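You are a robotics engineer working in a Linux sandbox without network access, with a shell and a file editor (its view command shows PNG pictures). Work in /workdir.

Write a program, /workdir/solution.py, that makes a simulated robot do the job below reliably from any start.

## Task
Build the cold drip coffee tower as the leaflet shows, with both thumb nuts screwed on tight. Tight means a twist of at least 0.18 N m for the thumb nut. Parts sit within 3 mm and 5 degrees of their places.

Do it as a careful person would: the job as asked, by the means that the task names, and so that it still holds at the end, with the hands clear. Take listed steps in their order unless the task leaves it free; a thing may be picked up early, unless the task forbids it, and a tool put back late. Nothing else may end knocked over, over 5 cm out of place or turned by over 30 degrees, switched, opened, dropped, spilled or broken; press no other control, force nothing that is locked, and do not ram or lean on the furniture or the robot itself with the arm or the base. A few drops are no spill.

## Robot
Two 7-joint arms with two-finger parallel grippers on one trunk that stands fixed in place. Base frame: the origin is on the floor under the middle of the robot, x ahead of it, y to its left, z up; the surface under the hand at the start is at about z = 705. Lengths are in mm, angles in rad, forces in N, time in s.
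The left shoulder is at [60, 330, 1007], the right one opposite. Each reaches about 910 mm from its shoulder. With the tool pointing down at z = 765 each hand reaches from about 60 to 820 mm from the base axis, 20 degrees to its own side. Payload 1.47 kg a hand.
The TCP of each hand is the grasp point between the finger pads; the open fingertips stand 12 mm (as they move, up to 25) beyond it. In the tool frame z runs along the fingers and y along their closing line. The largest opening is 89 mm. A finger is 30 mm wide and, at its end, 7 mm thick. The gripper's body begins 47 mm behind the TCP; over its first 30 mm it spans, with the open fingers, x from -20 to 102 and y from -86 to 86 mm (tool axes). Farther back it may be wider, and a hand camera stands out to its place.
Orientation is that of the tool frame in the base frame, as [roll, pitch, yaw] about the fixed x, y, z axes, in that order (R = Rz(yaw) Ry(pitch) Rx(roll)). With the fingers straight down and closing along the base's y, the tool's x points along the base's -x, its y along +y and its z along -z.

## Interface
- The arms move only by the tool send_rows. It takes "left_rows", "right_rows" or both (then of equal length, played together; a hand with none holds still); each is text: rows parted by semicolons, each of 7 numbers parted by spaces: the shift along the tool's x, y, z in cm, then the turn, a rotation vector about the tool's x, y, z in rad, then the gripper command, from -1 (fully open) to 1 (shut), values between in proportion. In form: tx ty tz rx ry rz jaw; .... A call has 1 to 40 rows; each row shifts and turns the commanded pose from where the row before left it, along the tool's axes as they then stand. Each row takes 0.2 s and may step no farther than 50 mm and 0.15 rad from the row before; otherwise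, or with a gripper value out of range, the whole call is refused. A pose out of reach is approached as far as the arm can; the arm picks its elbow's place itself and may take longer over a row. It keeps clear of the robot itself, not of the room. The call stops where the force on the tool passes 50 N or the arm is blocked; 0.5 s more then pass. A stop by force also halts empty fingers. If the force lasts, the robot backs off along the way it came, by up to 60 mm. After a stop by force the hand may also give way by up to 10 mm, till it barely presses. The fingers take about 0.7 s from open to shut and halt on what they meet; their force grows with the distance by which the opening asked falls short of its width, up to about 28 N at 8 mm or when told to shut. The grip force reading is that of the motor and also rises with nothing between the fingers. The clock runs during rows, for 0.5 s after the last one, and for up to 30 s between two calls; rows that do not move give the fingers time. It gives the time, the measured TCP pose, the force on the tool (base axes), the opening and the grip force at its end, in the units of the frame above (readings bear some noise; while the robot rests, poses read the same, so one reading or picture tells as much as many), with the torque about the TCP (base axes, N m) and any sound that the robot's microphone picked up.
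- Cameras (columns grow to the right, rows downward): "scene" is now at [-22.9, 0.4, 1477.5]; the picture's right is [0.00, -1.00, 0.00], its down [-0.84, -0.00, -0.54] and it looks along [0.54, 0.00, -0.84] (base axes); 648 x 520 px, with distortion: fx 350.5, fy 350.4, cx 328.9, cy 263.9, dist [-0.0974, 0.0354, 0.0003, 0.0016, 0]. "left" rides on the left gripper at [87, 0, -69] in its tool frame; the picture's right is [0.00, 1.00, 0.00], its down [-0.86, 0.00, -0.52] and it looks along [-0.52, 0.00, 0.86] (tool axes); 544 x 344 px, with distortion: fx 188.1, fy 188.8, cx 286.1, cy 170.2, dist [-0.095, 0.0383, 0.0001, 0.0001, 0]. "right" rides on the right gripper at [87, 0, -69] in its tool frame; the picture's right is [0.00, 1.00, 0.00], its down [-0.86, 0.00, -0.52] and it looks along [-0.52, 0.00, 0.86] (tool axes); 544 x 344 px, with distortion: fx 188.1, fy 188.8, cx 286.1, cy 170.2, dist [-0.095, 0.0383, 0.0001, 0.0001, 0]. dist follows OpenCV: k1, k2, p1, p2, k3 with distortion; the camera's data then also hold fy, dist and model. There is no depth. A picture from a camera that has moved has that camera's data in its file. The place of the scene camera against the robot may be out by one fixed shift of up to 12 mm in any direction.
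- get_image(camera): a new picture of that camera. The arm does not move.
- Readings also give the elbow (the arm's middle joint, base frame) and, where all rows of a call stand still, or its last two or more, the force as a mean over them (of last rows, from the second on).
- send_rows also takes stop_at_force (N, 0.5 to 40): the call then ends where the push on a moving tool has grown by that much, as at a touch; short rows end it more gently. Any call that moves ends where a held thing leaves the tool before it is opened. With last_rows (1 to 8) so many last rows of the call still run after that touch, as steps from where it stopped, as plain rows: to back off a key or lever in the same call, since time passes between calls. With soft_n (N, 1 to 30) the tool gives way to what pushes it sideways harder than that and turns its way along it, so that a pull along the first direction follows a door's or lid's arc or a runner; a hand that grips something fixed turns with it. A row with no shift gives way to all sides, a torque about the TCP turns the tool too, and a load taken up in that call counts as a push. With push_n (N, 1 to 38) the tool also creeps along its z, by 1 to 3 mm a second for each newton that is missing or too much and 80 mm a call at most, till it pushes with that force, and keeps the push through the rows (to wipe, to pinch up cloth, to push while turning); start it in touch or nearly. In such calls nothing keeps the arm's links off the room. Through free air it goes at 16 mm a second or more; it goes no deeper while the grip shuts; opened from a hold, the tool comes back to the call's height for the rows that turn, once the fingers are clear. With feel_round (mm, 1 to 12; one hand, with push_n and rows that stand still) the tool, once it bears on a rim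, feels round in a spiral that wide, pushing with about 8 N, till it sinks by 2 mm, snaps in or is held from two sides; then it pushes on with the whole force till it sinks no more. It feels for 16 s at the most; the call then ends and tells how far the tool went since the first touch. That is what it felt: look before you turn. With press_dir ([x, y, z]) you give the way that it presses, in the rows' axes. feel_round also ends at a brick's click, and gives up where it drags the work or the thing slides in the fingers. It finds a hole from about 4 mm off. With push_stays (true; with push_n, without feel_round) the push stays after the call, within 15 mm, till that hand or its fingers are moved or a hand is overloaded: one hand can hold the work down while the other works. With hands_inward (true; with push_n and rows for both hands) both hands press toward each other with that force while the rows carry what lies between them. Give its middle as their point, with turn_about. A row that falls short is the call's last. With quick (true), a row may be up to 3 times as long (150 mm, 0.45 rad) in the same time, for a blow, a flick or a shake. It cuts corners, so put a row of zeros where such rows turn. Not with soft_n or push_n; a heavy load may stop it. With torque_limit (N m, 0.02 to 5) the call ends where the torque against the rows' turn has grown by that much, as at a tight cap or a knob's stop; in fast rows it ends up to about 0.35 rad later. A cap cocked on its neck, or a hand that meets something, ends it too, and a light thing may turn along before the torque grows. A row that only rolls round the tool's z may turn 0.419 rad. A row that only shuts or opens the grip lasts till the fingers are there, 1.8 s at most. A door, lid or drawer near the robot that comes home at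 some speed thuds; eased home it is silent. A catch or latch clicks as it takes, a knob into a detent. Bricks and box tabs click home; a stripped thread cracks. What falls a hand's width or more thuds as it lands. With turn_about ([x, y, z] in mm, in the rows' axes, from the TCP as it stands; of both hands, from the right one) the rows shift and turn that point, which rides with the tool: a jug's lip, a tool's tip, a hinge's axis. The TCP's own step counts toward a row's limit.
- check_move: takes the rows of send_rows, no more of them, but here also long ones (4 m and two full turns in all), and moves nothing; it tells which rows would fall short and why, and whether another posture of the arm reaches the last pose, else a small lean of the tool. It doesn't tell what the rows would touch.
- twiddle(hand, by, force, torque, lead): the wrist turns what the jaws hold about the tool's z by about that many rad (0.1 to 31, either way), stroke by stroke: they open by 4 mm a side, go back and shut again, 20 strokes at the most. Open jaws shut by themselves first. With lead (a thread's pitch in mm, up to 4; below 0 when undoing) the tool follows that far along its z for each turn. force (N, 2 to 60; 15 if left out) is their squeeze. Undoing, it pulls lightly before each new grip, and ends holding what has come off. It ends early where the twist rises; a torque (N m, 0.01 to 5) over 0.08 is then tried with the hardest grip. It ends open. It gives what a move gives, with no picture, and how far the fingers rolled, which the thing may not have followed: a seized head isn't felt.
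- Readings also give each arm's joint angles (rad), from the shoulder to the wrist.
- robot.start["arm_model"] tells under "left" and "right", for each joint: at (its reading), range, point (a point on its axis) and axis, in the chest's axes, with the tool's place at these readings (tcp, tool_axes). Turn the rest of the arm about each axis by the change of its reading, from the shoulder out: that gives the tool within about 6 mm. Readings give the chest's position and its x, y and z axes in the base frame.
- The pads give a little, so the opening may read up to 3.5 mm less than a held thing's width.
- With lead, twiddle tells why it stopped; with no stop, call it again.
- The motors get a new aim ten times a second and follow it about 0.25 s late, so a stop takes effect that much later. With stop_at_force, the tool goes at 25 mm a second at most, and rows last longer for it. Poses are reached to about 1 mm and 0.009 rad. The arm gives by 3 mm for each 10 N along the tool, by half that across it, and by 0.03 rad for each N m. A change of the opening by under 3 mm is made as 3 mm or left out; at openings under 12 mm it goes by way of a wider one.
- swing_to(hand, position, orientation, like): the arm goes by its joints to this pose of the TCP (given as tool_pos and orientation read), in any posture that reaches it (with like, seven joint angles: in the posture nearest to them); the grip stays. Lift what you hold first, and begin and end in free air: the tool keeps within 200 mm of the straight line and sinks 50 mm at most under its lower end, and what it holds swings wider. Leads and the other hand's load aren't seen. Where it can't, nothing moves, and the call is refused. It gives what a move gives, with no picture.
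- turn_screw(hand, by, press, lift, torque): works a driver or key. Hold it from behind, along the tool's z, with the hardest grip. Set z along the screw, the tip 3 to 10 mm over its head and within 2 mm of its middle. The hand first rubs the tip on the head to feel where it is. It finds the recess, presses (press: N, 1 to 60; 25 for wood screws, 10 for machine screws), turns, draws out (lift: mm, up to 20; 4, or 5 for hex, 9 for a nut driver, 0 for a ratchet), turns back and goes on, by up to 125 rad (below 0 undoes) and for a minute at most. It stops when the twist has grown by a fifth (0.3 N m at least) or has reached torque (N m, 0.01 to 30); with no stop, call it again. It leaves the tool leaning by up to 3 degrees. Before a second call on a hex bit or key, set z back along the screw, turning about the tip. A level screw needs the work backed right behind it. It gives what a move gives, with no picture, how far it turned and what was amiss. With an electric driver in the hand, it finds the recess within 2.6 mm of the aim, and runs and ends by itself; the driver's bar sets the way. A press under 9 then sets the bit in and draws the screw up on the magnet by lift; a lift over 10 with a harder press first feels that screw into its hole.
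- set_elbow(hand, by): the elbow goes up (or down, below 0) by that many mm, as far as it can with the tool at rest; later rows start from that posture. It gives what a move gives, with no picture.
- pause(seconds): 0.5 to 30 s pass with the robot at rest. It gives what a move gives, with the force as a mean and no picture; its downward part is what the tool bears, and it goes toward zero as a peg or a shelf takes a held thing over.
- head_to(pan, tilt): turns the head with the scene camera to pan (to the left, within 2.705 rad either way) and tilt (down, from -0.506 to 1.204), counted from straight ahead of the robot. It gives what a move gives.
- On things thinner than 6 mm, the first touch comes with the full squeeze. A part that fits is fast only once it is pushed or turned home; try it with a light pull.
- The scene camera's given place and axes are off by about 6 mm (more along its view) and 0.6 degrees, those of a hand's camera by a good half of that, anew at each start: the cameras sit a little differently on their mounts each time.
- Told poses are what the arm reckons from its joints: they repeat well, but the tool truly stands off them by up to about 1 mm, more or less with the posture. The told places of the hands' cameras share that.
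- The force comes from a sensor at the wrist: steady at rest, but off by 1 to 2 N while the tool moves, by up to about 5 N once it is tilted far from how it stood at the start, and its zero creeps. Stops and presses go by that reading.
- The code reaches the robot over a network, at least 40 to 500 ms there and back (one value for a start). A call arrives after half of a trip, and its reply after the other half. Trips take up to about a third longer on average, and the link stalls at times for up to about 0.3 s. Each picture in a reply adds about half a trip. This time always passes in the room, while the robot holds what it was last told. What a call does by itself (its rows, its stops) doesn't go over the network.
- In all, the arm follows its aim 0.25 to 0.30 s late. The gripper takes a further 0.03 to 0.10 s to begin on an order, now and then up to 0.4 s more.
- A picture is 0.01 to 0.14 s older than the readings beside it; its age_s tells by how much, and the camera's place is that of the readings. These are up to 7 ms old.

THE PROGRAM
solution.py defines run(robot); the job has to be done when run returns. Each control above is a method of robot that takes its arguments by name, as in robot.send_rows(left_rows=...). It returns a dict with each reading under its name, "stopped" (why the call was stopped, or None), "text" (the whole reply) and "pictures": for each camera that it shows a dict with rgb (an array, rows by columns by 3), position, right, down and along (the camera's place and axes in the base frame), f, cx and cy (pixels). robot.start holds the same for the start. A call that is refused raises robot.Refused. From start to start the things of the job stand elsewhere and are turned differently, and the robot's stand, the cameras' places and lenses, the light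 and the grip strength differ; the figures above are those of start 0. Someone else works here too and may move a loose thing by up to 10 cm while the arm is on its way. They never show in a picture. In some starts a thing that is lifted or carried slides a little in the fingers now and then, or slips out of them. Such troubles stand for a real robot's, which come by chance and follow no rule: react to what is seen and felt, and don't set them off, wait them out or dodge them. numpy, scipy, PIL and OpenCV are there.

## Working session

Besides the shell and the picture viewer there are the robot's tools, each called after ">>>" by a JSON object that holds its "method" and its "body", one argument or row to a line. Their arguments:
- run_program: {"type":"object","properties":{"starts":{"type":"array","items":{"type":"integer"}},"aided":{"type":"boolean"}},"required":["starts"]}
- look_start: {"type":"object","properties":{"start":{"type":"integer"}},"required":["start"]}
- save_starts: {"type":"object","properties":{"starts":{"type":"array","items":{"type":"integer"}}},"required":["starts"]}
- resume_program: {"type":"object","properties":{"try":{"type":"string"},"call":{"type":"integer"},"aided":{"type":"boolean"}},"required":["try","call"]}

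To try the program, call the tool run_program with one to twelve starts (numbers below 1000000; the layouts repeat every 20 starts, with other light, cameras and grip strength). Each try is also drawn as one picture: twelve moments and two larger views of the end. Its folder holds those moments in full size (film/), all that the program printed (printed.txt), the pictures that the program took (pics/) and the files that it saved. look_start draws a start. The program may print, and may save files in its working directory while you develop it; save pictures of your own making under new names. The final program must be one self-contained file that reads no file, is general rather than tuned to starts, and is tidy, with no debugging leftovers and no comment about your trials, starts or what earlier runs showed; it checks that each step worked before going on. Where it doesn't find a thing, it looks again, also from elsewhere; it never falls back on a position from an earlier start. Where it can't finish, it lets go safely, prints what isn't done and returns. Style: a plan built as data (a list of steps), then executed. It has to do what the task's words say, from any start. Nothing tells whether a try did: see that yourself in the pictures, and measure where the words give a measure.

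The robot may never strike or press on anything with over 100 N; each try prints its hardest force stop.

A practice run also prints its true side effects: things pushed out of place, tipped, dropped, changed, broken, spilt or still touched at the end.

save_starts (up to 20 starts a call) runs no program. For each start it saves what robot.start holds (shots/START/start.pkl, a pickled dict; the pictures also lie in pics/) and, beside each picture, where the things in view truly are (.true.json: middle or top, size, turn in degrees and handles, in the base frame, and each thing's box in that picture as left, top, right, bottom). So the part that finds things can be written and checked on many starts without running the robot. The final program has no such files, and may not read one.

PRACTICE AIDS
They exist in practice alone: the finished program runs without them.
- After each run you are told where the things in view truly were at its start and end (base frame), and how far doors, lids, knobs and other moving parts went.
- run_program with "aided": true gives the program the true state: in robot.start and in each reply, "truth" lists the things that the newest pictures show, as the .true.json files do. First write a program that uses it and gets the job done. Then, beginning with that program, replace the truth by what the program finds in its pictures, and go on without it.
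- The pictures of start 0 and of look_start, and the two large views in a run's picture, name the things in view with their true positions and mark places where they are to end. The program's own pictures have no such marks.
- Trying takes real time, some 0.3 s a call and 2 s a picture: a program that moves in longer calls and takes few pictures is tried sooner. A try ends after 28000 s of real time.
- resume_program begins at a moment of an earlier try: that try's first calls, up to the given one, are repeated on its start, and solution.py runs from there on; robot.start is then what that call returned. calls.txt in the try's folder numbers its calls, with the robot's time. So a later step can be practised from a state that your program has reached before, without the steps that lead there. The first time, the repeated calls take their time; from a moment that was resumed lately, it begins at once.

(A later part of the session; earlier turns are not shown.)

```bash
cd /workdir; cat src/a_geom.py src/b_parts.py
```

```text
"""Builds the cold drip coffee tower of the leaflet.

Every part has a shape model. The hand cameras are calibrated on the tower's base; after that a
part is found by fitting its model's edges to pictures: where it lies, how it sits in the fingers
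and where it has been put. PLAN lists the leaflet's steps; run() works through them.
Lengths are in mm, angles in rad, forces in N.
"""
from collections import Counter
from copy import copy
from dataclasses import dataclass, field
from functools import cache, partial
from itertools import product

import cv2
import numpy as np
from scipy.optimize import least_squares
from scipy.spatial.transform import Rotation

UP = np.array([0.0, 0.0, 1.0])
DEG = np.pi / 180
TABLE = 705.0


class Trouble(Exception):
    """A step cannot be finished."""


class Setback(Trouble):
    """A step has to be begun again."""


# ---------------------------------------------------------------- poses

def turn(vector):
    return Rotation.from_rotvec(np.array(vector, float)).as_matrix()


def turn_of(matrix):
    return Rotation.from_matrix(matrix).as_rotvec()


def wrap(angle, period=2 * np.pi):
    return (angle + period / 2) % period - period / 2


def norm(vectors):
    return np.linalg.norm(vectors, axis=-1)


def unit(vectors):
    return vectors / np.maximum(norm(vectors), 1e-9)[..., None]


class Pose:
    """A frame: its origin p and its axes, the columns of R."""

    def __init__(self, p=(0, 0, 0), R=np.eye(3)):
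        self.p, self.R = np.array(p, float), np.array(R, float)

    def __matmul__(self, other):
        return Pose(self.place(other.p), self.R @ other.R)

    def place(self, points):
        return np.asarray(points, float) @ self.R.T + self.p

    def local(self, points):
        return (np.asarray(points, float) - self.p) @ self.R

    def inverse(self):
        return Pose(-self.p @ self.R, self.R.T)

    def moved(self, shift, spin=(0, 0, 0)):
        return Pose(self.p + shift, turn(spin) @ self.R)

    def about(self, point, spin):
        return Pose(point + turn(spin) @ (self.p - point), turn(spin) @ self.R)

    @property
    def yaw(self):
        return np.arctan2(self.R[1, 0], self.R[0, 0])

    @property
    def tilt(self):
        return np.arccos(np.clip(self.R[2, 2], -1, 1))

    def at_height(self, z):
        return Pose((*self.p[:2], z), self.R)


def upright(p, yaw=0.0):
    return Pose(p, turn(UP * yaw))


def tool_axes(heading, pitch=0.0):
    """Fingers down, the camera toward the heading, and the fingers leaning that way by the pitch."""
    return turn(UP * heading) @ turn([0, -pitch, 0]) @ np.diag([1.0, -1.0, -1.0])


# ---------------------------------------------------------------- shapes

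class Box:
    """A block of the given width and depth about (x, y), between two heights."""

    def __init__(self, width, depth, low, high, x=0.0, y=0.0):
        self.middle = np.array([x, y, (low + high) / 2])
        self.half = np.array([width, depth, high - low]) / 2

    def distance(self, points):
        over = np.abs(points - self.middle) - self.half
        return norm(np.maximum(over, 0)) + np.minimum(over.max(-1), 0)

    def creases(self, step):
        for axis in range(3):
            count = max(5, int(2 * self.half[axis] / step))
            along = np.linspace(-1, 1, count) * max(self.half[axis] - 1.5, 0.5 * self.half[axis])
            tangent = np.eye(3)[axis]
            for a, b in ((1, 1), (1, -1), (-1, 1), (-1, -1)):
                corner = self.middle + np.roll([0, a, b], axis) * self.half
                yield corner + along[:, None] * tangent, np.tile(tangent, (count, 1))

    def outlines(self, eye, step):
        return ()


class Round:
    """A body of revolution about z; its section is a polygon of (radius, height) corners."""
    CELL, RIM = 0.25, 4.0

    def __init__(self, *section):
        self.section = np.array(section, float)
        self.low = np.array([0, self.section[:, 1].min()]) - self.RIM
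        self.high = self.section.max(0) + self.RIM
        corners = np.where(self.section[:, :1] > 0, self.section, self.section - [self.RIM, 0])
        solid = np.zeros(np.ceil((self.high - self.low) / self.CELL).astype(int)[::-1] + 1, np.uint8)
        cv2.fillPoly(solid, [np.round((corners - self.low) / self.CELL).astype(np.int32)], 1)
        outside, inside = (cv2.distanceTransform(m, cv2.DIST_L2, 5) for m in (1 - solid, solid))
        self.table = (outside - np.maximum(inside - 1, 0)) * self.CELL

    def distance(self, points):
        flat = np.stack([np.hypot(points[..., 0], points[..., 1]), points[..., 2]], -1)
        near = np.clip(flat, self.low, self.high)
        cell = np.round((near - self.low) / self.CELL).astype(int)
        return self.table[cell[..., 1], cell[..., 0]] + norm(flat - near)

    def creases(self, step):
        for radius, height in self.section[self.section[:, 0] > 0]:
            a = np.linspace(0, 2 * np.pi, max(16, int(2 * np.pi * radius / step)), endpoint=False)
            yield (np.stack([radius * np.cos(a), radius * np.sin(a), 0 * a + height], 1),
                   np.stack([-np.sin(a), np.cos(a), 0 * a], 1))

    def outlines(self, eye, step):
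        """The lines along which the eye's rays graze the walls."""
        away, facing = max(np.hypot(eye[0], eye[1]), 1e-6), np.arctan2(eye[1], eye[0])
        for (r0, z0), (r1, z1) in zip(self.section, np.roll(self.section, -1, 0)):
            if z1 - z0 < 2 or max(r0, r1) == 0:
                continue
            cosine = (r0 + (r1 - r0) * (eye[2] - z0) / (z1 - z0)) / away
            if abs(cosine) >= 1:
                continue
            count = max(3, int(np.hypot(r1 - r0, z1 - z0) / step * 1.5))
            share = (np.arange(count)[:, None] + 0.5) / count
            for a in facing + np.arccos(cosine) * np.array([-1, 1]):
                start, end = (np.array([r * np.cos(a), r * np.sin(a), z]) for r, z in ((r0, z0), (r1, z1)))
                yield start + share * (end - start), np.tile(unit(end - start), (count, 1))


def disc(radius, low, high):
    return Round((0, low), (radius, low), (radius, high), (0, high))


class Shape:
    """Solids less cuts, with the edges that a camera can see of them."""

    def __init__(self, solids, cuts=(), step=3.0):
        self.solids, self.cuts, self.step = solids, cuts, step
        self.round = all(isinstance(body, Round) for body in solids)
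        lines = [line for body in (*solids, *cuts) for line in body.creases(step)]
        points, tangents = (np.vstack(column) for column in zip(*lines))
        # A real crease has neither half nor all or none of its surroundings inside the shape.
        side = unit(np.cross(tangents, [0.3, 0.5, 0.8]))
        a = np.linspace(0, 2 * np.pi, 32, endpoint=False)[:, None, None]
        around = points + 0.9 * (np.cos(a) * side + np.sin(a) * np.cross(tangents, side))
        filled = (self.distance(around) < 0).mean(0)
        real = (abs(filled - 0.5) > 0.07) & (abs(filled - 0.5) < 0.45)
        self.points, self.tangents = points[real], tangents[real]
        self.middle = (self.points.min(0) + self.points.max(0)) / 2
        self.reach = norm(self.points - self.middle).max() + 2
        self.height = self.points[:, 2].max()
        cloud = np.random.default_rng(0).uniform(self.points.min(0), self.points.max(0), (4000, 3))
        self.core = cloud[self.distance(cloud) < -0.7][:60]

    def distance(self, points):
        gap = np.min([body.distance(points) for body in self.solids], 0)
        for cut in self.cuts:
            gap = np.maximum(gap, 0.02 - cut.distance(points))
        return gap

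    def resting(self, tip):
        """Its pose when it rests about the origin, tipped over by so many degrees."""
        tipped = Pose(R=turn([0, tip * DEG, 0]))
        return tipped.moved(-np.r_[tipped.place(self.middle)[:2], tipped.place(self.points)[:, 2].min()])

    def hides(self, points, eye, margin=-0.35):
        """Which of the points are out of the eye's sight behind this shape."""
        ways, lengths = unit(eye - points), norm(eye - points)
        along = ((self.middle - points) * ways).sum(1)
        spare = self.reach ** 2 - norm(self.middle - points) ** 2 + along ** 2
        hidden = np.zeros(len(points), bool)
        live = np.flatnonzero(spare > 0)
        half = np.sqrt(spare[live])
        at, end = np.maximum(along[live] - half, 1.0), np.minimum(along[live] + half, lengths[live])
        while len(live):
            gap = self.distance(points[live] + at[:, None] * ways[live])
            hidden[live] = (gap < margin) & (at < end)
            at = at + np.maximum(gap, 1.2)
            going = ~hidden[live] & (at < end)
            live, at, end = live[going], at[going], end[going]
        return hidden

    def edges(self, eye):
        """Points and tangents of the creases and outlines that show from the eye."""
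        lines = [(self.points, self.tangents)]
        lines += [line for body in self.solids for line in body.outlines(eye, self.step)]
        points, tangents = (np.vstack(column) for column in zip(*lines))
        shown = ~self.hides(points, eye) & (self.distance(points) < 0.5)
        return points[shown], tangents[shown]



# ---------------------------------------------------------------- the hand and the parts

def finger_reach(gap):
    """How far the fingertips stand beyond the TCP."""
    return 25 - 13 * (max(gap - 22, 0) / 67) ** 2


@cache
def hand_shape(gap, with_camera=False):
    reach = finger_reach(gap)
    fingers = [Box(32, 12, -50, reach + 1, 0, side * (gap / 2 + 7.5)) for side in (-1, 1)]
    links = [Box(26, 50, -90, reach - 36, 0, side * (gap / 2 + 22)) for side in (-1, 1)]
    camera = [Box(84, 50, -100, -55, 62)] * with_camera
    return Shape([Box(56, 108, -160, -45, 8), *fingers, *links, *camera], step=30)


@dataclass(eq=False)
class Grip:
    width: float
    point: np.ndarray       # where the pads take the part,
    tool: Pose              # and the tool's pose, both in the part's frame


def grips(width, height, past, *pitches, along=0.0):
    """Grips at a height, with the fingertips reaching `past` it and the hand leaning by each pitch (degrees)."""
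    point, leans = np.array([along, 0, height]), [tool_axes(0, pitch * DEG) for pitch in pitches]
    return [Grip(width, point, Pose(point - axes[:, 2] * (finger_reach(width) - past), axes)) for axes in leans]


@dataclass(eq=False)
class Kind:
    """What is known of a sort of part. Its origin is the middle of its underside."""
    shape: Shape
    tone: tuple             # mean and spread of red/green, blue/green and lightness, against the base's grey
    spread: tuple
    grips: list             # the best first; those from the side serve for a part that has toppled
    period: float = 0.0     # the turn that leaves it the same; 0 if it is round
    lean: float = 0.002     # how far it may lean where it is laid out
    tips: tuple = (0, 90)   # the tilts at which it can come to rest, degrees
    stands: bool = True     # whether it can be stood on the bare table
    shifts: tuple = ()      # grips that serve only to lay it somewhere else
    sinks: tuple = (0, 3, 6, 9)     # the slides down the pads that the hand's camera can tell apart


def shelf(outer, inner, hole):
    return Shape([Box(176, 32, 0, 12), disc(outer, 0, 12)],
                 [disc(inner, 0, 12), Box(hole, hole, 0, 12, -70), Box(hole, hole, 0, 12, 70)])


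def stopper(flange, plug, mouth, hole):
    return Shape([Round((hole, 0), (plug, 0), (plug, 7), (flange, 7), (flange, 20), (mouth, 20), (hole, 7))])


BASE = Kind(Shape([Box(200, 124, 0, 24)],
                  [disc(42.5, 19, 24), Box(15.5, 15.5, 9, 24, -70), Box(15.5, 15.5, 9, 24, 70)]),
            (0, 0, 0), (.08, .08, .35), [], np.pi)
LONG_POST = Kind(Shape([Box(24, 24, 14, 139), Box(14.2, 14.2, 0, 164.5)]),
                 (.33, -.28, -.42), (.1, .08, .35),
                 grips(24, 122, 14, 0, 15, 25) + grips(24, 120, 4, 70, 90, -65) + grips(24, 90, 4, 70, -65) + grips(24, 45, 8, 90, -90),
                 np.pi / 2, .01, stands=False)
SHORT_POST = Kind(Shape([Box(24, 24, 0, 85), disc(4, 85, 107)]),
                  (.28, -.27, -.52), (.1, .08, .35),
                  grips(24, 66, 14, 0, 15, 25) + grips(24, 62, 4, 70, 90, -65) + grips(24, 30, 8, 90, -90), np.pi / 2)
CUP_SHELF = Kind(shelf(39, 27.5, 15.5), (.27, -.19, -.1), (.09, .06, .35),
                 grips(32, 12, 10, 0, along=56), np.pi, .15, (0,))
FLASK_SHELF = Kind(shelf(36, 24.5, 10), (.08, -.17, .65), (.06, .08, .3),
                   grips(32, 12, 10, 0, along=53), np.pi, .15, (0,))
NUT = Kind(Shape([Round((0, 0), (13, 0), (13, 15.8), (11, 18), (0, 18))], step=2),
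           (.21, -.74, .05), (.12, .2, .6), grips(26, 18, 12, 0) + grips(26, 17, 2, 60))
JUG = Kind(Shape([Round((0, 0), (41, 0), (41, 45), (26, 63), (26, 80), (23.7, 80), (23.7, 60), (0, 60))]),
           (-.07, -.01, .5), (.06, .04, .4), grips(52, 80.5, 12, 30, 40, 20) + grips(52, 81, 10, 70, 90, 55))
FLASK = Kind(Shape([Round((0, 0), (23.5, 0), (23.5, 20), (41, 35), (41, 70), (26, 88), (26, 104), (23.7, 104),
                          (23.7, 84), (0, 84))]),
             (-.07, -.01, .5), (.06, .04, .4), grips(52, 105, 12, 30, 40, 20) + grips(52, 105, 10, 70, 90, 55),
             tips=(0, 62, 90), shifts=grips(47, 8, 10, 110, -110, 130))
CUP = Kind(Shape([Round((0, 0), (26.5, 0), (26.5, 30), (31, 30), (31, 35), (26.5, 35), (26.5, 64), (23.7, 64),
                        (23.7, 4), (0, 4))]),
           (-.01, -.05, -.4), (.1, .07, .45), grips(53, 55, 12, 30, 40, 20) + grips(53, 55, 10, 70, 90, 55),
           tips=(0, 82, 98), shifts=grips(53, 8, 10, 90, -90, 120) + grips(62, 32, 10, 90, -90))
FUNNEL = Kind(stopper(27, 22.5, 17.5, 4.5), (-.01, -.01, -.55), (.06, .05, .3), grips(54, 18.5, 9, 30, 40, 20), tips=(0,))
CUP_LID = Kind(stopper(27.4, 22.5, 18, 4), (.02, -.05, .72), (.05, .05, .3), grips(55, 18.5, 9, 30, 40, 20), tips=(0,))
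FLASK_LID = Kind(stopper(26.9, 22.5, 11.8, 11.8), (.66, -.22, -.05), (.14, .08, .4), grips(54, 18.5, 9, 30, 40, 20), tips=(0,))
SIEVE = Kind(Shape([Round((0, 0), (21.6, 0), (21.6, 4.5), (2.8, 4.5), (2.8, 36), (7, 36), (7, 50), (0, 50))], step=2),
             (0, -.02, .05), (.07, .05, .5), grips(14, 50, 9, 0, 8) + grips(14, 42, 4, 98), tips=(0, 108), sinks=())
NEEDLE = Kind(Shape([Round((0, 0), (3, 4), (3, 114), (7, 114), (7, 132), (0, 132))], step=2),
              (.12, -.5, 0), (.14, .3, .5), grips(14, 126, 10, 30, 40, 20) + grips(14, 126, 4, 90, -90),
              lean=.02, tips=(0, 88), stands=False, shifts=grips(6, 85, 2, 88, -88) + grips(6, 45, 2, 88, -88), sinks=(0,))
```

```bash
cd /workdir; cat src/c_vision.py src/d_search.py
```

```text
# ---------------------------------------------------------------- pictures

def tones(colours):
    red, green, blue = np.moveaxis(np.log(np.maximum(colours, 0) + 10), -1, 0)
    return np.stack([red - green, blue - green, green], -1)


class View:
    """One picture and its camera. `masks` are the (shape, pose) pairs of what stood there."""

    def __init__(self, picture, mount=Pose(), grey=(85, 85, 85)):
        axes = np.stack([picture["right"], picture["down"], picture["along"]], 1)
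        self.told = Pose(picture["position"], Rotation.from_matrix(axes).as_matrix())
        self.camera = self.told @ mount
        self.masks, self.grey = [], np.array(grey, float)
        self.focus = np.array([picture["f"], picture["fy"]])
        self.centre = np.array([picture["cx"], picture["cy"]])
        self.lens = np.array(picture["dist"], float)
        self.image = cv2.GaussianBlur(np.asarray(picture["rgb"], np.float32), (0, 0), 0.6)
        self.size = np.array(self.image.shape[1::-1])

    def within(self, frame):
        """This view with everything counted from the given frame."""
        view, back = copy(self), frame.inverse()
        view.camera, view.masks = back @ self.camera, [(shape, back @ pose) for shape, pose in self.masks]
        return view

    def project(self, points):
        local = self.camera.local(points)
        x, y = (np.clip(local[..., i] / np.maximum(local[..., 2], 1.0), -3, 3) for i in (0, 1))
        k1, k2, p1, p2, k3 = self.lens
        r2 = x * x + y * y
        radial = 1 + r2 * (k1 + r2 * (k2 + r2 * k3))
        bent = np.stack([x * radial + 2 * p1 * x * y + p2 * (r2 + 2 * x * x),
                         y * radial + p1 * (r2 + 2 * y * y) + 2 * p2 * x * y], -1)
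        return bent * self.focus + self.centre

    def slopes(self, points):
        """Pixels per mm, as (point, base axis, picture axis)."""
        return (self.project(points[:, None] + 0.1 * np.eye(3)) - self.project(points)[:, None]) / 0.1

    def inside(self, pixels, border=4):
        return ((pixels > border) & (pixels < self.size - 1 - border)).all(-1)

    def sees(self, points, shape, pose):
        """Which of these points of a shape (own frame) are in the picture and behind nothing else."""
        points = pose.place(points)
        seen = self.inside(self.project(points))
        for other, there in self.masks:
            if other.solids is not shape.solids or norm(there.place(shape.middle) - pose.place(shape.middle)) > 25:
                seen[seen] = ~other.hides(there.local(points[seen]), there.local(self.camera.p), 1.0)
        return seen

    def colours(self, pixels):
        grid = pixels.reshape(len(pixels), -1, 2).astype(np.float32)
        found = cv2.remap(self.image, grid, None, cv2.INTER_CUBIC, borderMode=cv2.BORDER_REPLICATE)
        return found.reshape(*pixels.shape[:-1], 3)

    def likeness(self, kind, pixels):
        """How well the colours at these pixels suit the kind, from 0 to 1."""
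        off = (tones(self.colours(pixels)) - tones(self.grey) - kind.tone) / kind.spread
        return 1 / (1 + (off ** 2).sum(-1) / 4) ** 2

    def edges(self, shape, pose):
        """The model's edge points that show here, and their tangents, in its own frame."""
        points, tangents = shape.edges(pose.local(self.camera.p))
        seen = self.sees(points, shape, pose)
        return points[seen], tangents[seen]

    def normals(self, points, tangents):
        along = unit(self.project(points + 0.2 * tangents) - self.project(points))
        return np.stack([-along[:, 1], along[:, 0]], 1)

    def nearest_edges(self, pixels, normals, span):
        """For each pixel: how far along its normal the picture has an edge, and how clear it is."""
        steps = np.arange(-span - 1.5, span + 1.6, 0.5)
        along = normals[:, ::-1] * [1, -1]
        line = pixels[:, None] + steps[:, None] * normals[:, None]
        profile = sum(self.colours(line + side * along[:, None]) for side in (-1, 0, 1)) / 3
        light = (np.maximum(profile, 1) / 128) ** 2         # the lens blurs light, not pixel values
        slope = norm(light[:, 2:] - light[:, :-2])
        before, here, after, steps = slope[:, :-2], slope[:, 1:-1], slope[:, 2:], steps[2:-2]
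        contrast = 64 * here / np.sqrt(light[:, 2:-2].mean(2) + 0.05)
        worth = np.sqrt(contrast) * np.exp(-(steps / span) ** 2) * ((here >= before) & (here > after))
        best = np.arange(len(pixels)), worth.argmax(1)
        bend = np.minimum(before[best] + after[best] - 2 * here[best], -1e-9)
        offset = steps[best[1]] + np.clip(0.25 * (before[best] - after[best]) / bend, -0.3, 0.3)
        strength = contrast[best] * (worth[best] > 0)
        return offset, strength ** 2 / (strength ** 2 + 9.0 ** 2)


@dataclass
class Matches:
    """Model points (own frame) and the picture edges that they should lie on."""
    view: View
    points: np.ndarray
    normals: np.ndarray
    pixels: np.ndarray
    clear: np.ndarray

    @classmethod
    def near(cls, view, pose, points, tangents, span):
        placed = pose.place(points)
        pixels, normals = view.project(placed), view.normals(placed, tangents @ pose.R.T)
        offset, clear = view.nearest_edges(pixels, normals, span)
        return cls(view, points, normals, pixels + offset[:, None] * normals, clear)

    def misses(self, pose):
        """Misses in pixels, and their slopes along the base axes."""
        placed = pose.place(self.points)
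        miss = ((self.view.project(placed) - self.pixels) * self.normals).sum(1)
        return miss, np.einsum("nij,nj->ni", self.view.slopes(placed), self.normals)

    def weights(self, miss, scale):
        return self.clear / (1 + (miss / scale) ** 2) ** 2


def as_seen(shape, view, pose):
    """The shape with just the edges that this view shows of it, each moved to where it shows."""
    points, tangents = view.edges(shape, pose)
    found = Matches.near(view, pose, points, tangents, 2)
    miss, slope = found.misses(pose)
    points = points - (slope * (miss / (slope ** 2).sum(1))[:, None]) @ pose.R
    clear = np.flatnonzero(found.clear > 0.25)
    kept = clear[np.unique(np.round(found.pixels[clear] / 2), axis=0, return_index=True)[1]]
    seen = copy(shape)
    seen.edges = lambda eye: (points[kept], tangents[kept])
    return seen


@dataclass
class Fit:
    pose: Pose
    score: float            # share of the expected edges that the pictures show
    count: int = 0
    crosswise: float = 1.0  # how well the edges across the part's axis show, against all its edges
    matches: list = field(default_factory=list)


def refine(shape, views, pose, slack, spans=(4, 3, 2, 1.5, 1.5), anchor=None, axes=np.eye(3)):
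    """Fits the shape to the views. `slack` tells by how much it may shift along and turn about
    the columns of `axes`, counted from the anchor."""
    anchor = anchor or pose
    basis = np.kron(np.eye(2), axes) * slack
    matches = []
    for index, span in enumerate(spans):
        if index % 3 == 0:
            shown = [(view, *view.edges(shape, pose)) for view in views]
        matches = [Matches.near(view, pose, p, t, span) for view, p, t in shown if len(p)]
        if not matches:
            return Fit(pose, 0.0)
        for _ in range(3):
            strayed = np.linalg.solve(basis, np.r_[pose.p - anchor.p, turn_of(pose.R @ anchor.R.T)])
            matrix, vector = np.eye(6), -strayed
            for match in matches:
                miss, slope = match.misses(pose)
                turning = np.cross(match.points, slope @ pose.R) * [1, 1, not shape.round]
                rows = np.hstack([slope, turning @ pose.R.T]) @ basis
                weighted = rows.T * match.weights(miss, span / 2) * 2
                matrix, vector = matrix + weighted @ rows, vector - weighted @ miss
            pose = pose.moved(*(basis @ np.linalg.solve(matrix, vector)).reshape(2, 3))
    found = np.concatenate([m.clear * np.exp(-(m.misses(pose)[0] / 0.8) ** 2) for m in matches])
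    across = np.concatenate([abs(tangents[:, 2]) < 0.5 for _, _, tangents in shown])
    return Fit(pose, float(found.mean()), len(found), found @ across / (found.mean() * across.sum() + 1e-9), matches)


# ---------------------------------------------------------------- searching and calibrating

def plan_maps(kind, views, grid):
    """The views laid onto a level grid: where they show the kind's colour, and edges (as doubled directions)."""
    total, seen = 0.0, 0.5
    for view in views:
        pixels = view.project(grid)
        flat = cv2.GaussianBlur(view.colours(pixels), (0, 0), 0.5)
        slope = cv2.Sobel(flat, -1, 0, 1) + 1j * cv2.Sobel(flat, -1, 1, 0)
        doubled = (slope ** 2).sum(-1)
        doubled /= abs(doubled) + 45.0 ** 2
        inside = view.inside(pixels)[..., None]
        total = total + np.stack([view.likeness(kind, pixels), doubled.real, doubled.imag], -1) * inside
        seen = seen + inside
    return (total / seen).astype(np.float32)


def blobs(kind, tip, views, middle, half, count, cell=2.0):
    """The poses about `middle` at which the views show the kind's colour and its level edges, when it rests so tipped."""
    shape, rest = kind.shape, kind.shape.resting(tip)
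    points, tangents = shape.edges(rest.local(UP * 2000))
    points, tangents = rest.place(points), tangents @ rest.R.T
    points, tangents = points[abs(tangents[:, 2]) < 0.5], tangents[abs(tangents[:, 2]) < 0.5]
    layers = np.round(points[:, 2] / 8).astype(int)
    side = int(norm(points[:, :2]).max() / cell) + 3
    near = np.arange(-side, side + 1) * cell
    xs, ys = (middle[i] + np.arange(-half[i] - near[-1], half[i] + near[-1], cell) for i in (0, 1))
    yaws = np.arange(0, 2 * np.pi if tip else kind.period or DEG, 5 * DEG if side > 20 else 15 * DEG)
    colour, edge = np.zeros((2, len(yaws), len(xs), len(ys)), np.float32)
    for layer, _ in Counter(layers).most_common(3):
        level = layers == layer
        height = points[level, 2].mean()
        maps = plan_maps(kind, views, np.stack(np.broadcast_arrays(xs[:, None], ys, middle[2] + height), -1))
        section = np.stack(np.broadcast_arrays(near[:, None], near, height - 1), -1)
        for index, yaw in enumerate(yaws):
            turned = upright((0, 0, 0), yaw)
            solid = shape.distance((turned @ rest).local(section)) < 0
            colour[index] += cv2.filter2D(maps[..., 0], -1, solid / max(solid.sum(), 1))
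            across = -((tangents[level] @ turned.R.T) @ [1, 1j, 0]) ** 2
            outline = np.zeros(solid.shape, complex)
            np.add.at(outline, tuple(np.round(turned.place(points[level])[:, :2] / cell).astype(int).T + side), across)
            edge[index] += cv2.filter2D(maps[..., 1], -1, outline.real) + cv2.filter2D(maps[..., 2], -1, outline.imag)
    scores = np.maximum(edge, 0) * np.maximum(colour, 0)
    scores *= (abs(xs - middle[0]) < half[0])[:, None] & (abs(ys - middle[1]) < half[1])
    for _ in range(count * 2 if tip else count):        # a lying part is offered both ways round
        k, i, j = np.unravel_index(scores.argmax(), scores.shape)
        if scores[k, i, j] > 0:
            yield upright((xs[i], ys[j], middle[2]), yaws[k]) @ rest
        alike = (np.cos(yaws - yaws[k]) > 0) | (tip == 0)
        scores[alike[:, None, None] & (np.hypot(xs[:, None] - xs[i], ys - ys[j]) < 15)] = 0


def colour_fit(kind, views, pose):
    core = kind.shape.core
    found = [view.likeness(kind, view.project(pose.place(core)))[view.sees(core, kind.shape, pose)] for view in views]
    return float(np.concatenate(found).sum() / (sum(map(len, found)) + 1))


def judged(kind, views, pose, slack, **options):
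    """A fit whose score takes in the colour."""
    fit = refine(kind.shape, views, pose, slack, **options)
    fit.score *= np.sqrt(colour_fit(kind, views, fit.pose))
    return fit


def polished(kind, views, fit, slack, **options):
    """Fits again from poses round about, as long as that finds a better one."""
    middle, lean = kind.shape.middle, min(slack[3], 0.12)
    nudges = [(5 * way, 0 * way) for way in np.eye(3)]
    nudges += [(0 * UP, lean * way) for way in np.eye(3)[:2] if lean > 0.03]
    nudges += [(0 * UP, UP * 8 / kind.shape.reach)]
    for _ in range(3):
        start = fit
        for shift, spin in nudges:
            for sign in (1, -1):
                pose = fit.pose.moved(sign * shift, sign * spin)
                pose.p += fit.pose.R @ middle - pose.R @ middle
                trial = judged(kind, views, pose, slack, **options)
                fit = trial if trial.score > fit.score + 0.01 else fit
        if fit is start:
            break
    return fit


def leaning(kind, views, fit, slack):
    """The best of this fit and of those that lean to any side: a little about the top, or far about the middle."""
    top, middle = fit.pose.place([UP * kind.shape.height, kind.shape.middle])
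    starts = [fit.pose.about(pivot, lean * turn(UP * way * 45 * DEG)[0])
              for pivot, lean in ((top, 0.12), (top, 0.28), (middle, 0.45), (middle, 0.7)) for way in range(8)]
    return max([fit] + [judged(kind, views, pose, slack) for pose in starts], key=lambda fit: fit.score)


def candidates(kind, views, middle, half, slack, count=4, tip=0):
    """Fits of the kind to its likeliest blobs, the best first."""
    fits = [judged(kind, views, pose, slack) for pose in blobs(kind, tip, views, middle, half, count)]
    return sorted(fits, key=lambda fit: -fit.score)


def calibrate(sightings, base):
    """Finds the base's pose and the cameras' seats that suit all pictures of the base best.
    `sightings` holds a list of Matches for each camera."""
    def unpack(x):
        return upright(base.p + x[:3], base.yaw + x[3] / 100), [Pose(m[:3], turn(m[3:] / 100)) for m in x[4:].reshape(-1, 6)]

    def misses(x):
        pose, mounts = unpack(x)
        found = [x[4:] / 30, [150 * (pose.p[2] - TABLE)]]      # the pictures hardly tell the height from the seats
        for mount, matches in zip(mounts, sightings):
            for m in matches:
                m.view.camera = m.view.told @ mount
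                top = (m.points[:, 2] > BASE.shape.height - 0.1) & (m.clear > 0.3)
                found.append(((m.view.project(pose.place(m.points[top])) - m.pixels[top]) * m.normals[top]).sum(1))
        return np.concatenate(found)

    result = least_squares(misses, np.zeros(4 + 6 * len(sightings)), loss="soft_l1", f_scale=0.3)
    return *unpack(result.x), float(np.mean(np.abs(misses(result.x)) < 1))


def calibrate_on(base, view_sets):
    """Calibrates each camera by its set of views. Returns the base's pose, the seats and the share of edges met."""
    sightings = []
    for views in view_sets:
        found = [candidates(BASE, [view], base.p, (45, 45), [8, 8, 10, .01, .01, .15], count=1) for view in views]
        sightings.append([fits[0].matches[0] for fits in found if fits and fits[0].score > 0.3])
        if len(sightings[-1]) < len(views) - 2:
            return base, [], 0.0
    for matches in sightings:       # the base looks the same either way round
        for m in matches:
            placed = norm(m.view.project(base.place(m.points)) - m.pixels).sum()
            if norm(m.view.project(base.place(m.points * [-1, -1, 1])) - m.pixels).sum() < placed:
                m.points = m.points * [-1, -1, 1]
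    base, mounts, _ = calibrate(sightings, base)
    sightings = [[Matches.near(m.view, base, *m.view.edges(BASE.shape, base), 1.5) for m in matches] for matches in sightings]
    return calibrate(sightings, base)
```

```bash
cd /workdir; cat src/e_arm.py src/f_bench.py
```

```text
# ---------------------------------------------------------------- arms

CAMERA = Pose([86.7, 0, -68.8], turn([-0.4258, -0.425, 1.5285]))       # a hand's camera in its tool frame
WIDEST = 89.0


def line(start, goal, count):
    """Poses from start to goal. A wide turn goes by way of the hand's middle position, never round the back."""
    middle = start.R if norm(turn_of(goal.R @ start.R.T)) < 90 * DEG else tool_axes(0)
    first, last = turn_of(start.R @ middle.T), turn_of(goal.R @ middle.T)
    return [Pose(start.p + share * (goal.p - start.p), turn(first + share * (last - first)) @ middle)
            for share in np.linspace(0, 1, count + 1)]


def backed_off(tool, by):
    """The pose from which the open fingers come down past what they are to grip."""
    return tool.moved(by * unit(UP - tool.R[2, 1] * tool.R[:, 1]))


def awkward(tool):
    """Whether the hand lies flat or faces backward, so that straight moves may not lead there."""
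    return tool.tilt < 135 * DEG or abs(tool.yaw) > 125 * DEG


class Arm:
    def __init__(self, robot, side):
        self.robot, self.side, self.reply = robot, side, robot.start
        self.model = {key: np.array(value, float) for key, value in robot.start["arm_model"][side].items()}
        self.chest = Pose(robot.start["chest position"], np.transpose(robot.start["chest axes"]))
        self.shoulder = self.chest.place(self.model["point"][0])
        self.outward = np.sign(self.shoulder[1])
        self.mount, self.grey = Pose(), (85, 85, 85)        # the camera's true seat and its view of the base's grey
        self.bias = np.zeros(3)                             # the tool's place by its camera, less its reading
        self.opening = WIDEST
        self.holds, self.held = None, Pose()                # the part in the fingers and its pose in the tool frame
        self.grip, self.origin = None, None                 # how and where it was gripped,
        self.outline = None                                 # and its edges as they showed then

    def read(self, name):
        return np.array(self.reply[f"{self.side}_{name}"], float)

    @property
    def pose(self):
        return Pose(self.read("tool_pos") + self.bias, Rotation.from_euler("xyz", self.read("orientation")).as_matrix())

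    @property
    def gap(self):
        return float(self.read("finger_gap"))

    @property
    def force(self):
        return self.read("wrist_force")

    def forward(self, angles):
        """The tool's pose, and each joint's axis and point."""
        frame, axes, points = self.chest, [], []
        for axis, point, angle in zip(self.model["axis"], self.model["point"], angles - self.model["at"]):
            axes.append(frame.R @ axis)
            points.append(frame.place(point))
            spin = turn(axis * angle)
            frame = frame @ Pose(point - spin @ point, spin)
        return frame @ Pose(self.model["tcp"], self.model["tool_axes"].T), np.array(axes), np.array(points)

    def solve(self, pose, angles):
        """The joint angles near the given ones that reach the pose with ease, or None."""
        for _ in range(30):
            tool, axes, points = self.forward(angles)
            miss = np.r_[pose.p - tool.p, 300 * turn_of(pose.R @ tool.R.T)]
            if norm(miss) < 0.5:
                low, high = self.model["range"].T
                easy = (low + 0.15 < angles).all() and (angles < high - 0.15).all()
                return angles if easy and 200 < norm(points[4] - self.shoulder) < 635 else None
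            slopes = np.vstack([np.cross(axes, tool.p - points).T, 300 * axes.T])
            change = slopes.T @ np.linalg.solve(slopes @ slopes.T + 100 * np.eye(6), miss)
            angles = wrap(angles + change / max(1, np.abs(change).max() / 0.3))
        return None

    def posture(self, pose):
        """Joint angles for the pose with the elbow up and the wrist not bent back, or None."""
        way = pose.p - 240 * pose.R[:, 2] - self.shoulder
        facing = np.arctan2(way[1], way[0]) * self.model["axis"][0][2]
        for swivel, twist in product((0, 0.8, -0.8), (0, 2, -2)) if norm(way) < 720 else ():
            angles = self.solve(pose, np.array([facing - swivel, 0.2, swivel, 1.8, twist, 1.2, 0]))
            if angles is not None and angles[5] > -0.2:
                return angles
        return None

    def arc(self, start, goal, count):
        """The poses that a swing passes, or none where an end is out of reach."""
        first, last = self.posture(start), self.posture(goal)
        return [] if first is None or last is None else [self.forward(a)[0] for a in np.linspace(first, last, count + 1)]

    def take(self, reply):
        self.reply = reply
        if self.holds and (self.gap < self.grip.width - 5 or "left the tool" in (reply["stopped"] or "")):
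            part, self.holds = self.holds, None
            part.pose = self.pose @ self.held
            part.lose()
            raise Setback(f"the {part.name} slipped out of the fingers")
        return reply["stopped"]

    def send(self, rows, **options):
        jaw = 1 - 2 * self.opening / WIDEST
        text = ";".join(" ".join(f"{value:.5f}" for value in (*row, jaw)) for row in rows)
        return self.take(self.robot.send_rows(**{f"{self.side}_rows": text}, **options))

    def move(self, goal, step=45.0, **options):
        """Goes straight to the goal in rows of `step` mm. Tells why it stopped short, if it did."""
        start = self.pose
        ends = line(start, goal, 8)
        angle = sum(norm(turn_of(a.R.T @ b.R)) for a, b in zip(ends, ends[1:]))
        poses = line(start, goal, int(max(norm(goal.p - start.p) / step, angle / 0.13)) + 1)
        rows = [np.r_[a.local(b.p) / 10, turn_of(a.R.T @ b.R)] for a, b in zip(poses, poses[1:])]
        rows.append(np.zeros(6))
        for first in range(0, len(rows), 40):
            stopped = self.send(rows[first:first + 40], **options)
            if stopped:
                return stopped
        return None

    def go(self, goal, step=45.0):
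        """A move through what should be free air."""
        stopped = self.move(goal, step)
        if stopped:
            raise Setback(f"the {self.side} arm stopped on its way: {stopped}")

    def shift(self, by, step=45.0, **options):
        return self.move(self.pose.moved(by), step, **options)

    def roll(self, by, step, **options):
        """Turns the hand about its own axis, clockwise. Tells whether the twist rose to its limit."""
        count = int(abs(by) / step) + 1
        return "torque" in (self.send([np.r_[np.zeros(5), by / count]] * count + [np.zeros(6)], **options) or "")

    def open_to(self, opening):
        self.opening = float(np.clip(opening, 0, WIDEST))
        self.send([np.zeros(6)] * 2)

    def swing(self, goal):
        """Goes to the goal joint by joint, into the posture with the elbow up."""
        orientation = Rotation.from_matrix(goal.R).as_euler("xyz").tolist()
        stopped = self.take(self.robot.swing_to(hand=self.side, position=goal.p.tolist(), orientation=orientation,
                                                like=self.posture(goal).tolist()))
        if stopped:
            raise Setback(f"the {self.side} arm stopped on its way: {stopped}")

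    def look(self):
        view = View(self.robot.get_image(camera=self.side)["pictures"][self.side], self.mount, self.grey)
        self.bias = (view.told @ CAMERA.inverse()).p - self.read("tool_pos")
        view.masks.append((hand_shape(round(self.gap)), self.pose))
        return view


# ---------------------------------------------------------------- the bench

FOUND = 0.22        # the score from which a fit counts
ASKEW = 0.15        # how far a part may lean where it has fallen
STILL = [.3, .3, .15, .003, .003, .005]     # how far the fit of a part that has stayed put may stray
# Views of the base for calibration: heading, pitch (degrees), and the TCP from the base's foot (ahead, outward, up).
BASE_VIEWS = [(0, 25, (-50, 30, 250)), (0, 0, (-70, 100, 200)), (-80, 0, (-30, 30, 200)), (0, 0, (-60, 0, 300)),
              (0, 10, (-10, -70, 200)), (80, 0, (-20, 10, 210)), (0, 20, (-20, 0, 150))]
# Views of the parts on either side, likewise, and those for a second search.
SIDE_VIEWS = [(0, 25, (-50, 210, 245)), (0, 25, (-70, 400, 255)), (0, 25, (-140, 300, 270))]
MORE_VIEWS = [(0, 10, (-120, 100, 300)), (0, 10, (-100, 330, 300)), (0, 30, (-20, 300, 330))]


def slack_of(lean):
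    """How far the fit of a loose part may stray, if it may lean so far."""
    return np.array([8, 8, 1.5 + 15 * lean, lean, lean, .2])


@dataclass(eq=False)
class Part:
    name: str
    kind: Kind
    pose: Pose = None
    views: list = field(default_factory=list)       # the latest views of it at this place
    placed: bool = False
    failed: list = field(default_factory=list)      # the arms and grips that did not do with it
    missed: np.ndarray = None                       # where it was lost from sight

    def lose(self):
        self.missed, self.pose, self.views, self.placed = self.middle, None, [], False

    @property
    def middle(self):
        return self.pose.place(self.kind.shape.middle)

    @property
    def top(self):
        return self.pose.place(self.kind.shape.points)[:, 2].max()

    @property
    def slack(self):
        return slack_of(self.kind.lean if self.pose.tilt < 3 * DEG else ASKEW)


class Bench:
    """The arms, the parts and what is known of where they are."""

    def __init__(self, robot, parts):
        self.robot, self.arms = robot, [Arm(robot, "left"), Arm(robot, "right")]
        self.base = Part("tower base", BASE, placed=True)
        self.parts = {part.name: part for part in (self.base, *parts)}
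        self.active = None

    def known(self, but=()):
        return [part for part in self.parts.values() if part.pose and part not in but]

    def look(self, arm):
        view = arm.look()
        if arm.holds:
            arm.holds.pose = arm.pose @ arm.held
        view.masks += [(part.kind.shape, part.pose) for part in self.known()]
        return view

    # ---- getting about

    def home(self, arm):
        middle = self.base.pose.p[1] if self.base.pose else 0.0
        return Pose([380, middle + arm.outward * 400, 1090], tool_axes(0, 10 * DEG))

    def use(self, arm):
        """Sends the other arm out of the way."""
        if self.active not in (arm, None):
            self.travel(self.active, self.home(self.active))
            self.active.swing(self.home(self.active))
        self.active = arm

    def passes(self, arm, tool):
        """Whether the hand and its load, at this pose, are well above all that stands near."""
        points = tool.place(hand_shape(round(arm.gap), True).points)
        if arm.holds:
            points = np.vstack([points, (tool @ arm.held).place(arm.holds.kind.shape.points)])
        return points[:, 2].min() > TABLE + 70 and not any(
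            (norm((points - part.middle)[points[:, 2] < part.top + 20, :2]) < part.kind.shape.reach + 50).any()
            for part in self.known([arm.holds]))

    def travel(self, arm, goal):
        """Up, across above all that stands near the way, and down."""
        start = arm.pose
        swings = (awkward(start) or awkward(goal)) and norm(turn_of(goal.R @ start.R.T)) > 30 * DEG
        for height in np.arange(TABLE, TABLE + 620, 15):
            up, over = (end.at_height(max(end.p[2], height)) for end in (start, goal))
            if self.passes(arm, up) and self.passes(arm, over):
                way = [pose.moved(UP * -30) for pose in arm.arc(up, over, 16)] if swings else line(up, over, 16)
                if way and all(self.passes(arm, pose) for pose in way[1:-1]):
                    break
        else:
            raise Setback(f"the {arm.side} arm finds no free way")
        if height > start.p[2]:
            arm.go(up)
        if swings:
            arm.swing(over)
        else:
            arm.go(over)
        if height > goal.p[2]:
            arm.go(goal)

    def clearance(self, tool, gap, but):
        """The room between the hand and the parts."""
        hand = hand_shape(round(gap), True)
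        corners, room = tool.place(hand.points), 100.0
        for part in self.known(but):
            if norm(part.middle - tool.place(hand.middle)) < hand.reach + part.kind.shape.reach + 20:
                room = min(room, part.kind.shape.distance(part.pose.local(corners)).min(),
                           hand.distance(tool.local(part.pose.place(part.kind.shape.points))).min())
        return room

    def reaches(self, arm, tool, but):
        """Whether the arm gets to this pose with its wrist and forearm clear of the table and the parts."""
        angles = arm.posture(tool)
        if angles is None:
            return False
        elbow, wrist, _, flange = arm.forward(angles)[2][3:]
        spine = np.vstack([np.linspace(elbow, wrist, 6), flange, tool.place(UP * -190)])
        return spine[:, 2].min() > TABLE + 85 and all(
            part.kind.shape.distance(part.pose.local(spine)).min() > 65 for part in self.known(but))

    # ---- the first survey

    def spot_base(self):
        for head in (None, (0.0, 1.0), (0.3, 0.85), (-0.3, 0.85)):
            if head:
                self.robot.head_to(pan=head[0], tilt=head[1])
            view = View(self.robot.get_image(camera="scene")["pictures"]["scene"])
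            fits = candidates(BASE, [view], (500, 0, TABLE + 5), (230, 320), [10, 10, 8, .01, .01, .1], count=6)
            if fits and fits[0].score > 0.3:
                return upright((*fits[0].pose.p[:2], TABLE), fits[0].pose.yaw)
        raise Trouble("the tower base is not to be seen")

    def views_from(self, arm, stations):
        self.use(arm)
        views = []
        for heading, pitch, (ahead, outward, up) in stations:
            place = self.base.pose.p + [ahead, outward * arm.outward, up]
            place[0] = max(place[0], 300)
            self.travel(arm, Pose(place, tool_axes(heading * DEG, pitch * DEG)))
            views.append(arm.look())
        return views

    def survey(self):
        """Calibrates both hand cameras on the base and finds all parts."""
        self.use(None)
        for arm in self.arms:
            arm.swing(self.home(arm))
        self.base.pose = self.spot_base()
        view_sets = [self.views_from(arm, BASE_VIEWS + SIDE_VIEWS) for arm in self.arms]
        pose, mounts, share = calibrate_on(self.base.pose, [views[:len(BASE_VIEWS)] for views in view_sets])
        if share < 0.85:
            raise Setback("the pictures of the base do not agree")
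        self.base.pose = pose
        top = np.array([(x, y, 24) for x in (-88, -55, 55, 88) for y in (-45, -25, 25, 45)])
        for arm, views, arm.mount in zip(self.arms, view_sets, mounts):
            for view in views:
                view.camera = view.told @ arm.mount
            arm.grey = np.median(np.vstack([view.colours(view.project(pose.place(top)))[view.sees(top, BASE.shape, pose)]
                                            for view in views]), 0)
            for view in views:
                view.grey = arm.grey
        self.identify([(views[len(BASE_VIEWS):], self.side_of(arm), 280) for arm, views in zip(self.arms, view_sets)])
        if len(self.known()) < len(self.parts):
            self.scan(MORE_VIEWS)

    def side_of(self, arm):
        return 460, self.base.pose.p[1] + arm.outward * 270

    def scan(self, stations, fallen=False):
        self.identify([(self.views_from(arm, stations), self.side_of(arm), 280) for arm in self.arms], fallen)

    def free(self, part, pose):
        """Whether the part may be at this pose: near the table, and not where another one is."""
        points = pose.place(part.kind.shape.core)
        return (-6 < pose.place(part.kind.shape.points)[:, 2].min() - self.base.pose.p[2] < 28 and
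                all((other.kind.shape.distance(other.pose.local(points)) < 0).mean() < 0.15
                    and norm(other.middle - pose.place(part.kind.shape.middle)) > 20 for other in self.known([part])))

    def search(self, part, views, middle, half, count, fallen=False):
        """Fits of the part about a place, the best first. One that has fallen may lie anyhow."""
        kind, fits = part.kind, []
        floor = self.base.pose.p[2] + (10 if kind.period == np.pi else 4)
        for tip in kind.tips if fallen else (0,):
            fits += candidates(kind, views, (*middle[:2], floor), (half, half), slack_of(ASKEW if tip else kind.lean), count, tip)
        fits = sorted((fit for fit in fits if self.free(part, fit.pose)), key=lambda fit: -fit.score)
        for index, fit in enumerate(fits[:4]):
            if fit.score > 0.1 and (fallen or kind.lean >= ASKEW):
                level = fit.pose.tilt < 3 * DEG and kind.lean < ASKEW
                askew = leaning(kind, views, fit, slack_of(ASKEW)) if level and kind.shape.height > 100 else fit
                askew = polished(kind, views, askew, slack_of(ASKEW))
                gain = (1.15 if askew.pose.tilt > 3 * DEG else 1.3) if level else 0
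                if askew.score > gain * fit.score and askew.pose.tilt < 130 * DEG:
                    fits[index] = askew
        for fit in fits if fallen else ():
            fit.score *= min(1.0, 1.6 * fit.count / max(other.count + 1 for other in fits))     # mostly hidden
            if fit.pose.tilt > 45 * DEG:        # the long edges of a lying part suit any rim
                fit.score *= min(1.0, 1.2 * fit.crosswise)
        return sorted(fits, key=lambda fit: -fit.score)

    def identify(self, regions, fallen=False):
        """Gives each missing part the best fit of its kind that no other part has taken.
        A region is a list of views, its middle and half its width."""
        missing = [part for part in self.parts.values() if not part.pose]
        offers = [(fit, kind, views) for views, middle, half in regions
                  for kind, part in {part.kind: part for part in missing}.items()
                  for fit in self.search(part, views, middle, half, 4, fallen)]
        for fit, kind, views in sorted(offers, key=lambda offer: -offer[0].score):
            part = next((part for part in missing if part.kind is kind and not part.pose), None)
            if part and fit.score > FOUND + 0.05 and self.free(part, fit.pose):
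                part.pose, part.views = fit.pose, list(views)
        for views, _, _ in regions:
            for view in views:
                view.masks[1:] = [(part.kind.shape, part.pose) for part in self.known()]

    # ---- keeping track

    def stays(self, part, view):
        """Whether the view shows a loose part where it was, and nothing more like it nearby."""
        fit = judged(part.kind, [view], part.pose, part.slack)
        return fit.score > 0.15 and norm(fit.pose.place(part.kind.shape.middle) - part.middle) < 7 and not any(
            norm(other.pose.p - fit.pose.p) > 6 and other.score > max(1.2 * fit.score, FOUND) and other.count > fit.count / 2
            for other in self.search(part, [view], part.middle, 115, 2))

    def track(self, part, view):
        """Sets a loose part's pose right by one more view."""
        part.views = part.views[-4:] + [view]
        part.pose = refine(part.kind.shape, part.views, part.pose, part.slack * [1, 1, .1, 1, 1, 1]).pose

    def look_round(self, arm, place):
        """Views of a place from three sides."""
        height, views = max(place[2] + 130, TABLE + 240), []
        arm.go(arm.pose.at_height(max(arm.pose.p[2], height)))
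        for ahead, aside in ((-30, 70), (-30, -70), (-110, 0)):
            self.travel(arm, Pose([max(place[0] + ahead, 300), place[1] + aside, height], tool_axes(0, 20 * DEG)))
            views.append(self.look(arm))
        return views

    def find_again(self, part):
        """Looks for a part where it was lost, and for the neighbours that it may have upset; then all over the table."""
        if part.missed is not None:
            arm, near = self.active, np.r_[part.missed[:2], TABLE]
            arm.open_to(max(arm.gap, arm.grip.width + 16))
            views = self.look_round(arm, near)
            doubted = {other: other.pose for other in self.known()
                       if not other.placed and norm((other.middle - near)[:2]) < 150
                       and judged(other.kind, views, other.pose, other.slack).score < FOUND}
            for other in doubted:
                other.pose = None
            self.identify([(views, near, 200)], fallen=True)
            for other, pose in doubted.items():
                other.pose = other.pose or pose
        for stations in (SIDE_VIEWS, MORE_VIEWS):
            if not part.pose:
                self.scan(stations, fallen=True)
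        if not part.pose:
            raise Trouble(f"the {part.name} is not to be found")

    def base_stays(self, arm, view):
        """Whether the view shows the tower where it stood. If not, the arm looks round and follows it."""
        if refine(BASE.shape, [view], self.base.pose, STILL).score > 0.4:
            return True
        old, views = self.base.pose, self.look_round(arm, self.base.middle)
        fits = candidates(BASE, views, old.p, (130, 130), [8, 8, .3, .002, .002, .15], count=2)
        if fits and fits[0].score > 1.3 * judged(BASE, views, old, STILL).score:
            moved = upright(fits[0].pose.p, old.yaw + wrap(fits[0].pose.yaw - old.yaw, np.pi)) @ old.inverse()
            for part in self.known():
                if part.placed:
                    part.pose, part.views = moved @ part.pose, []
        return False
```

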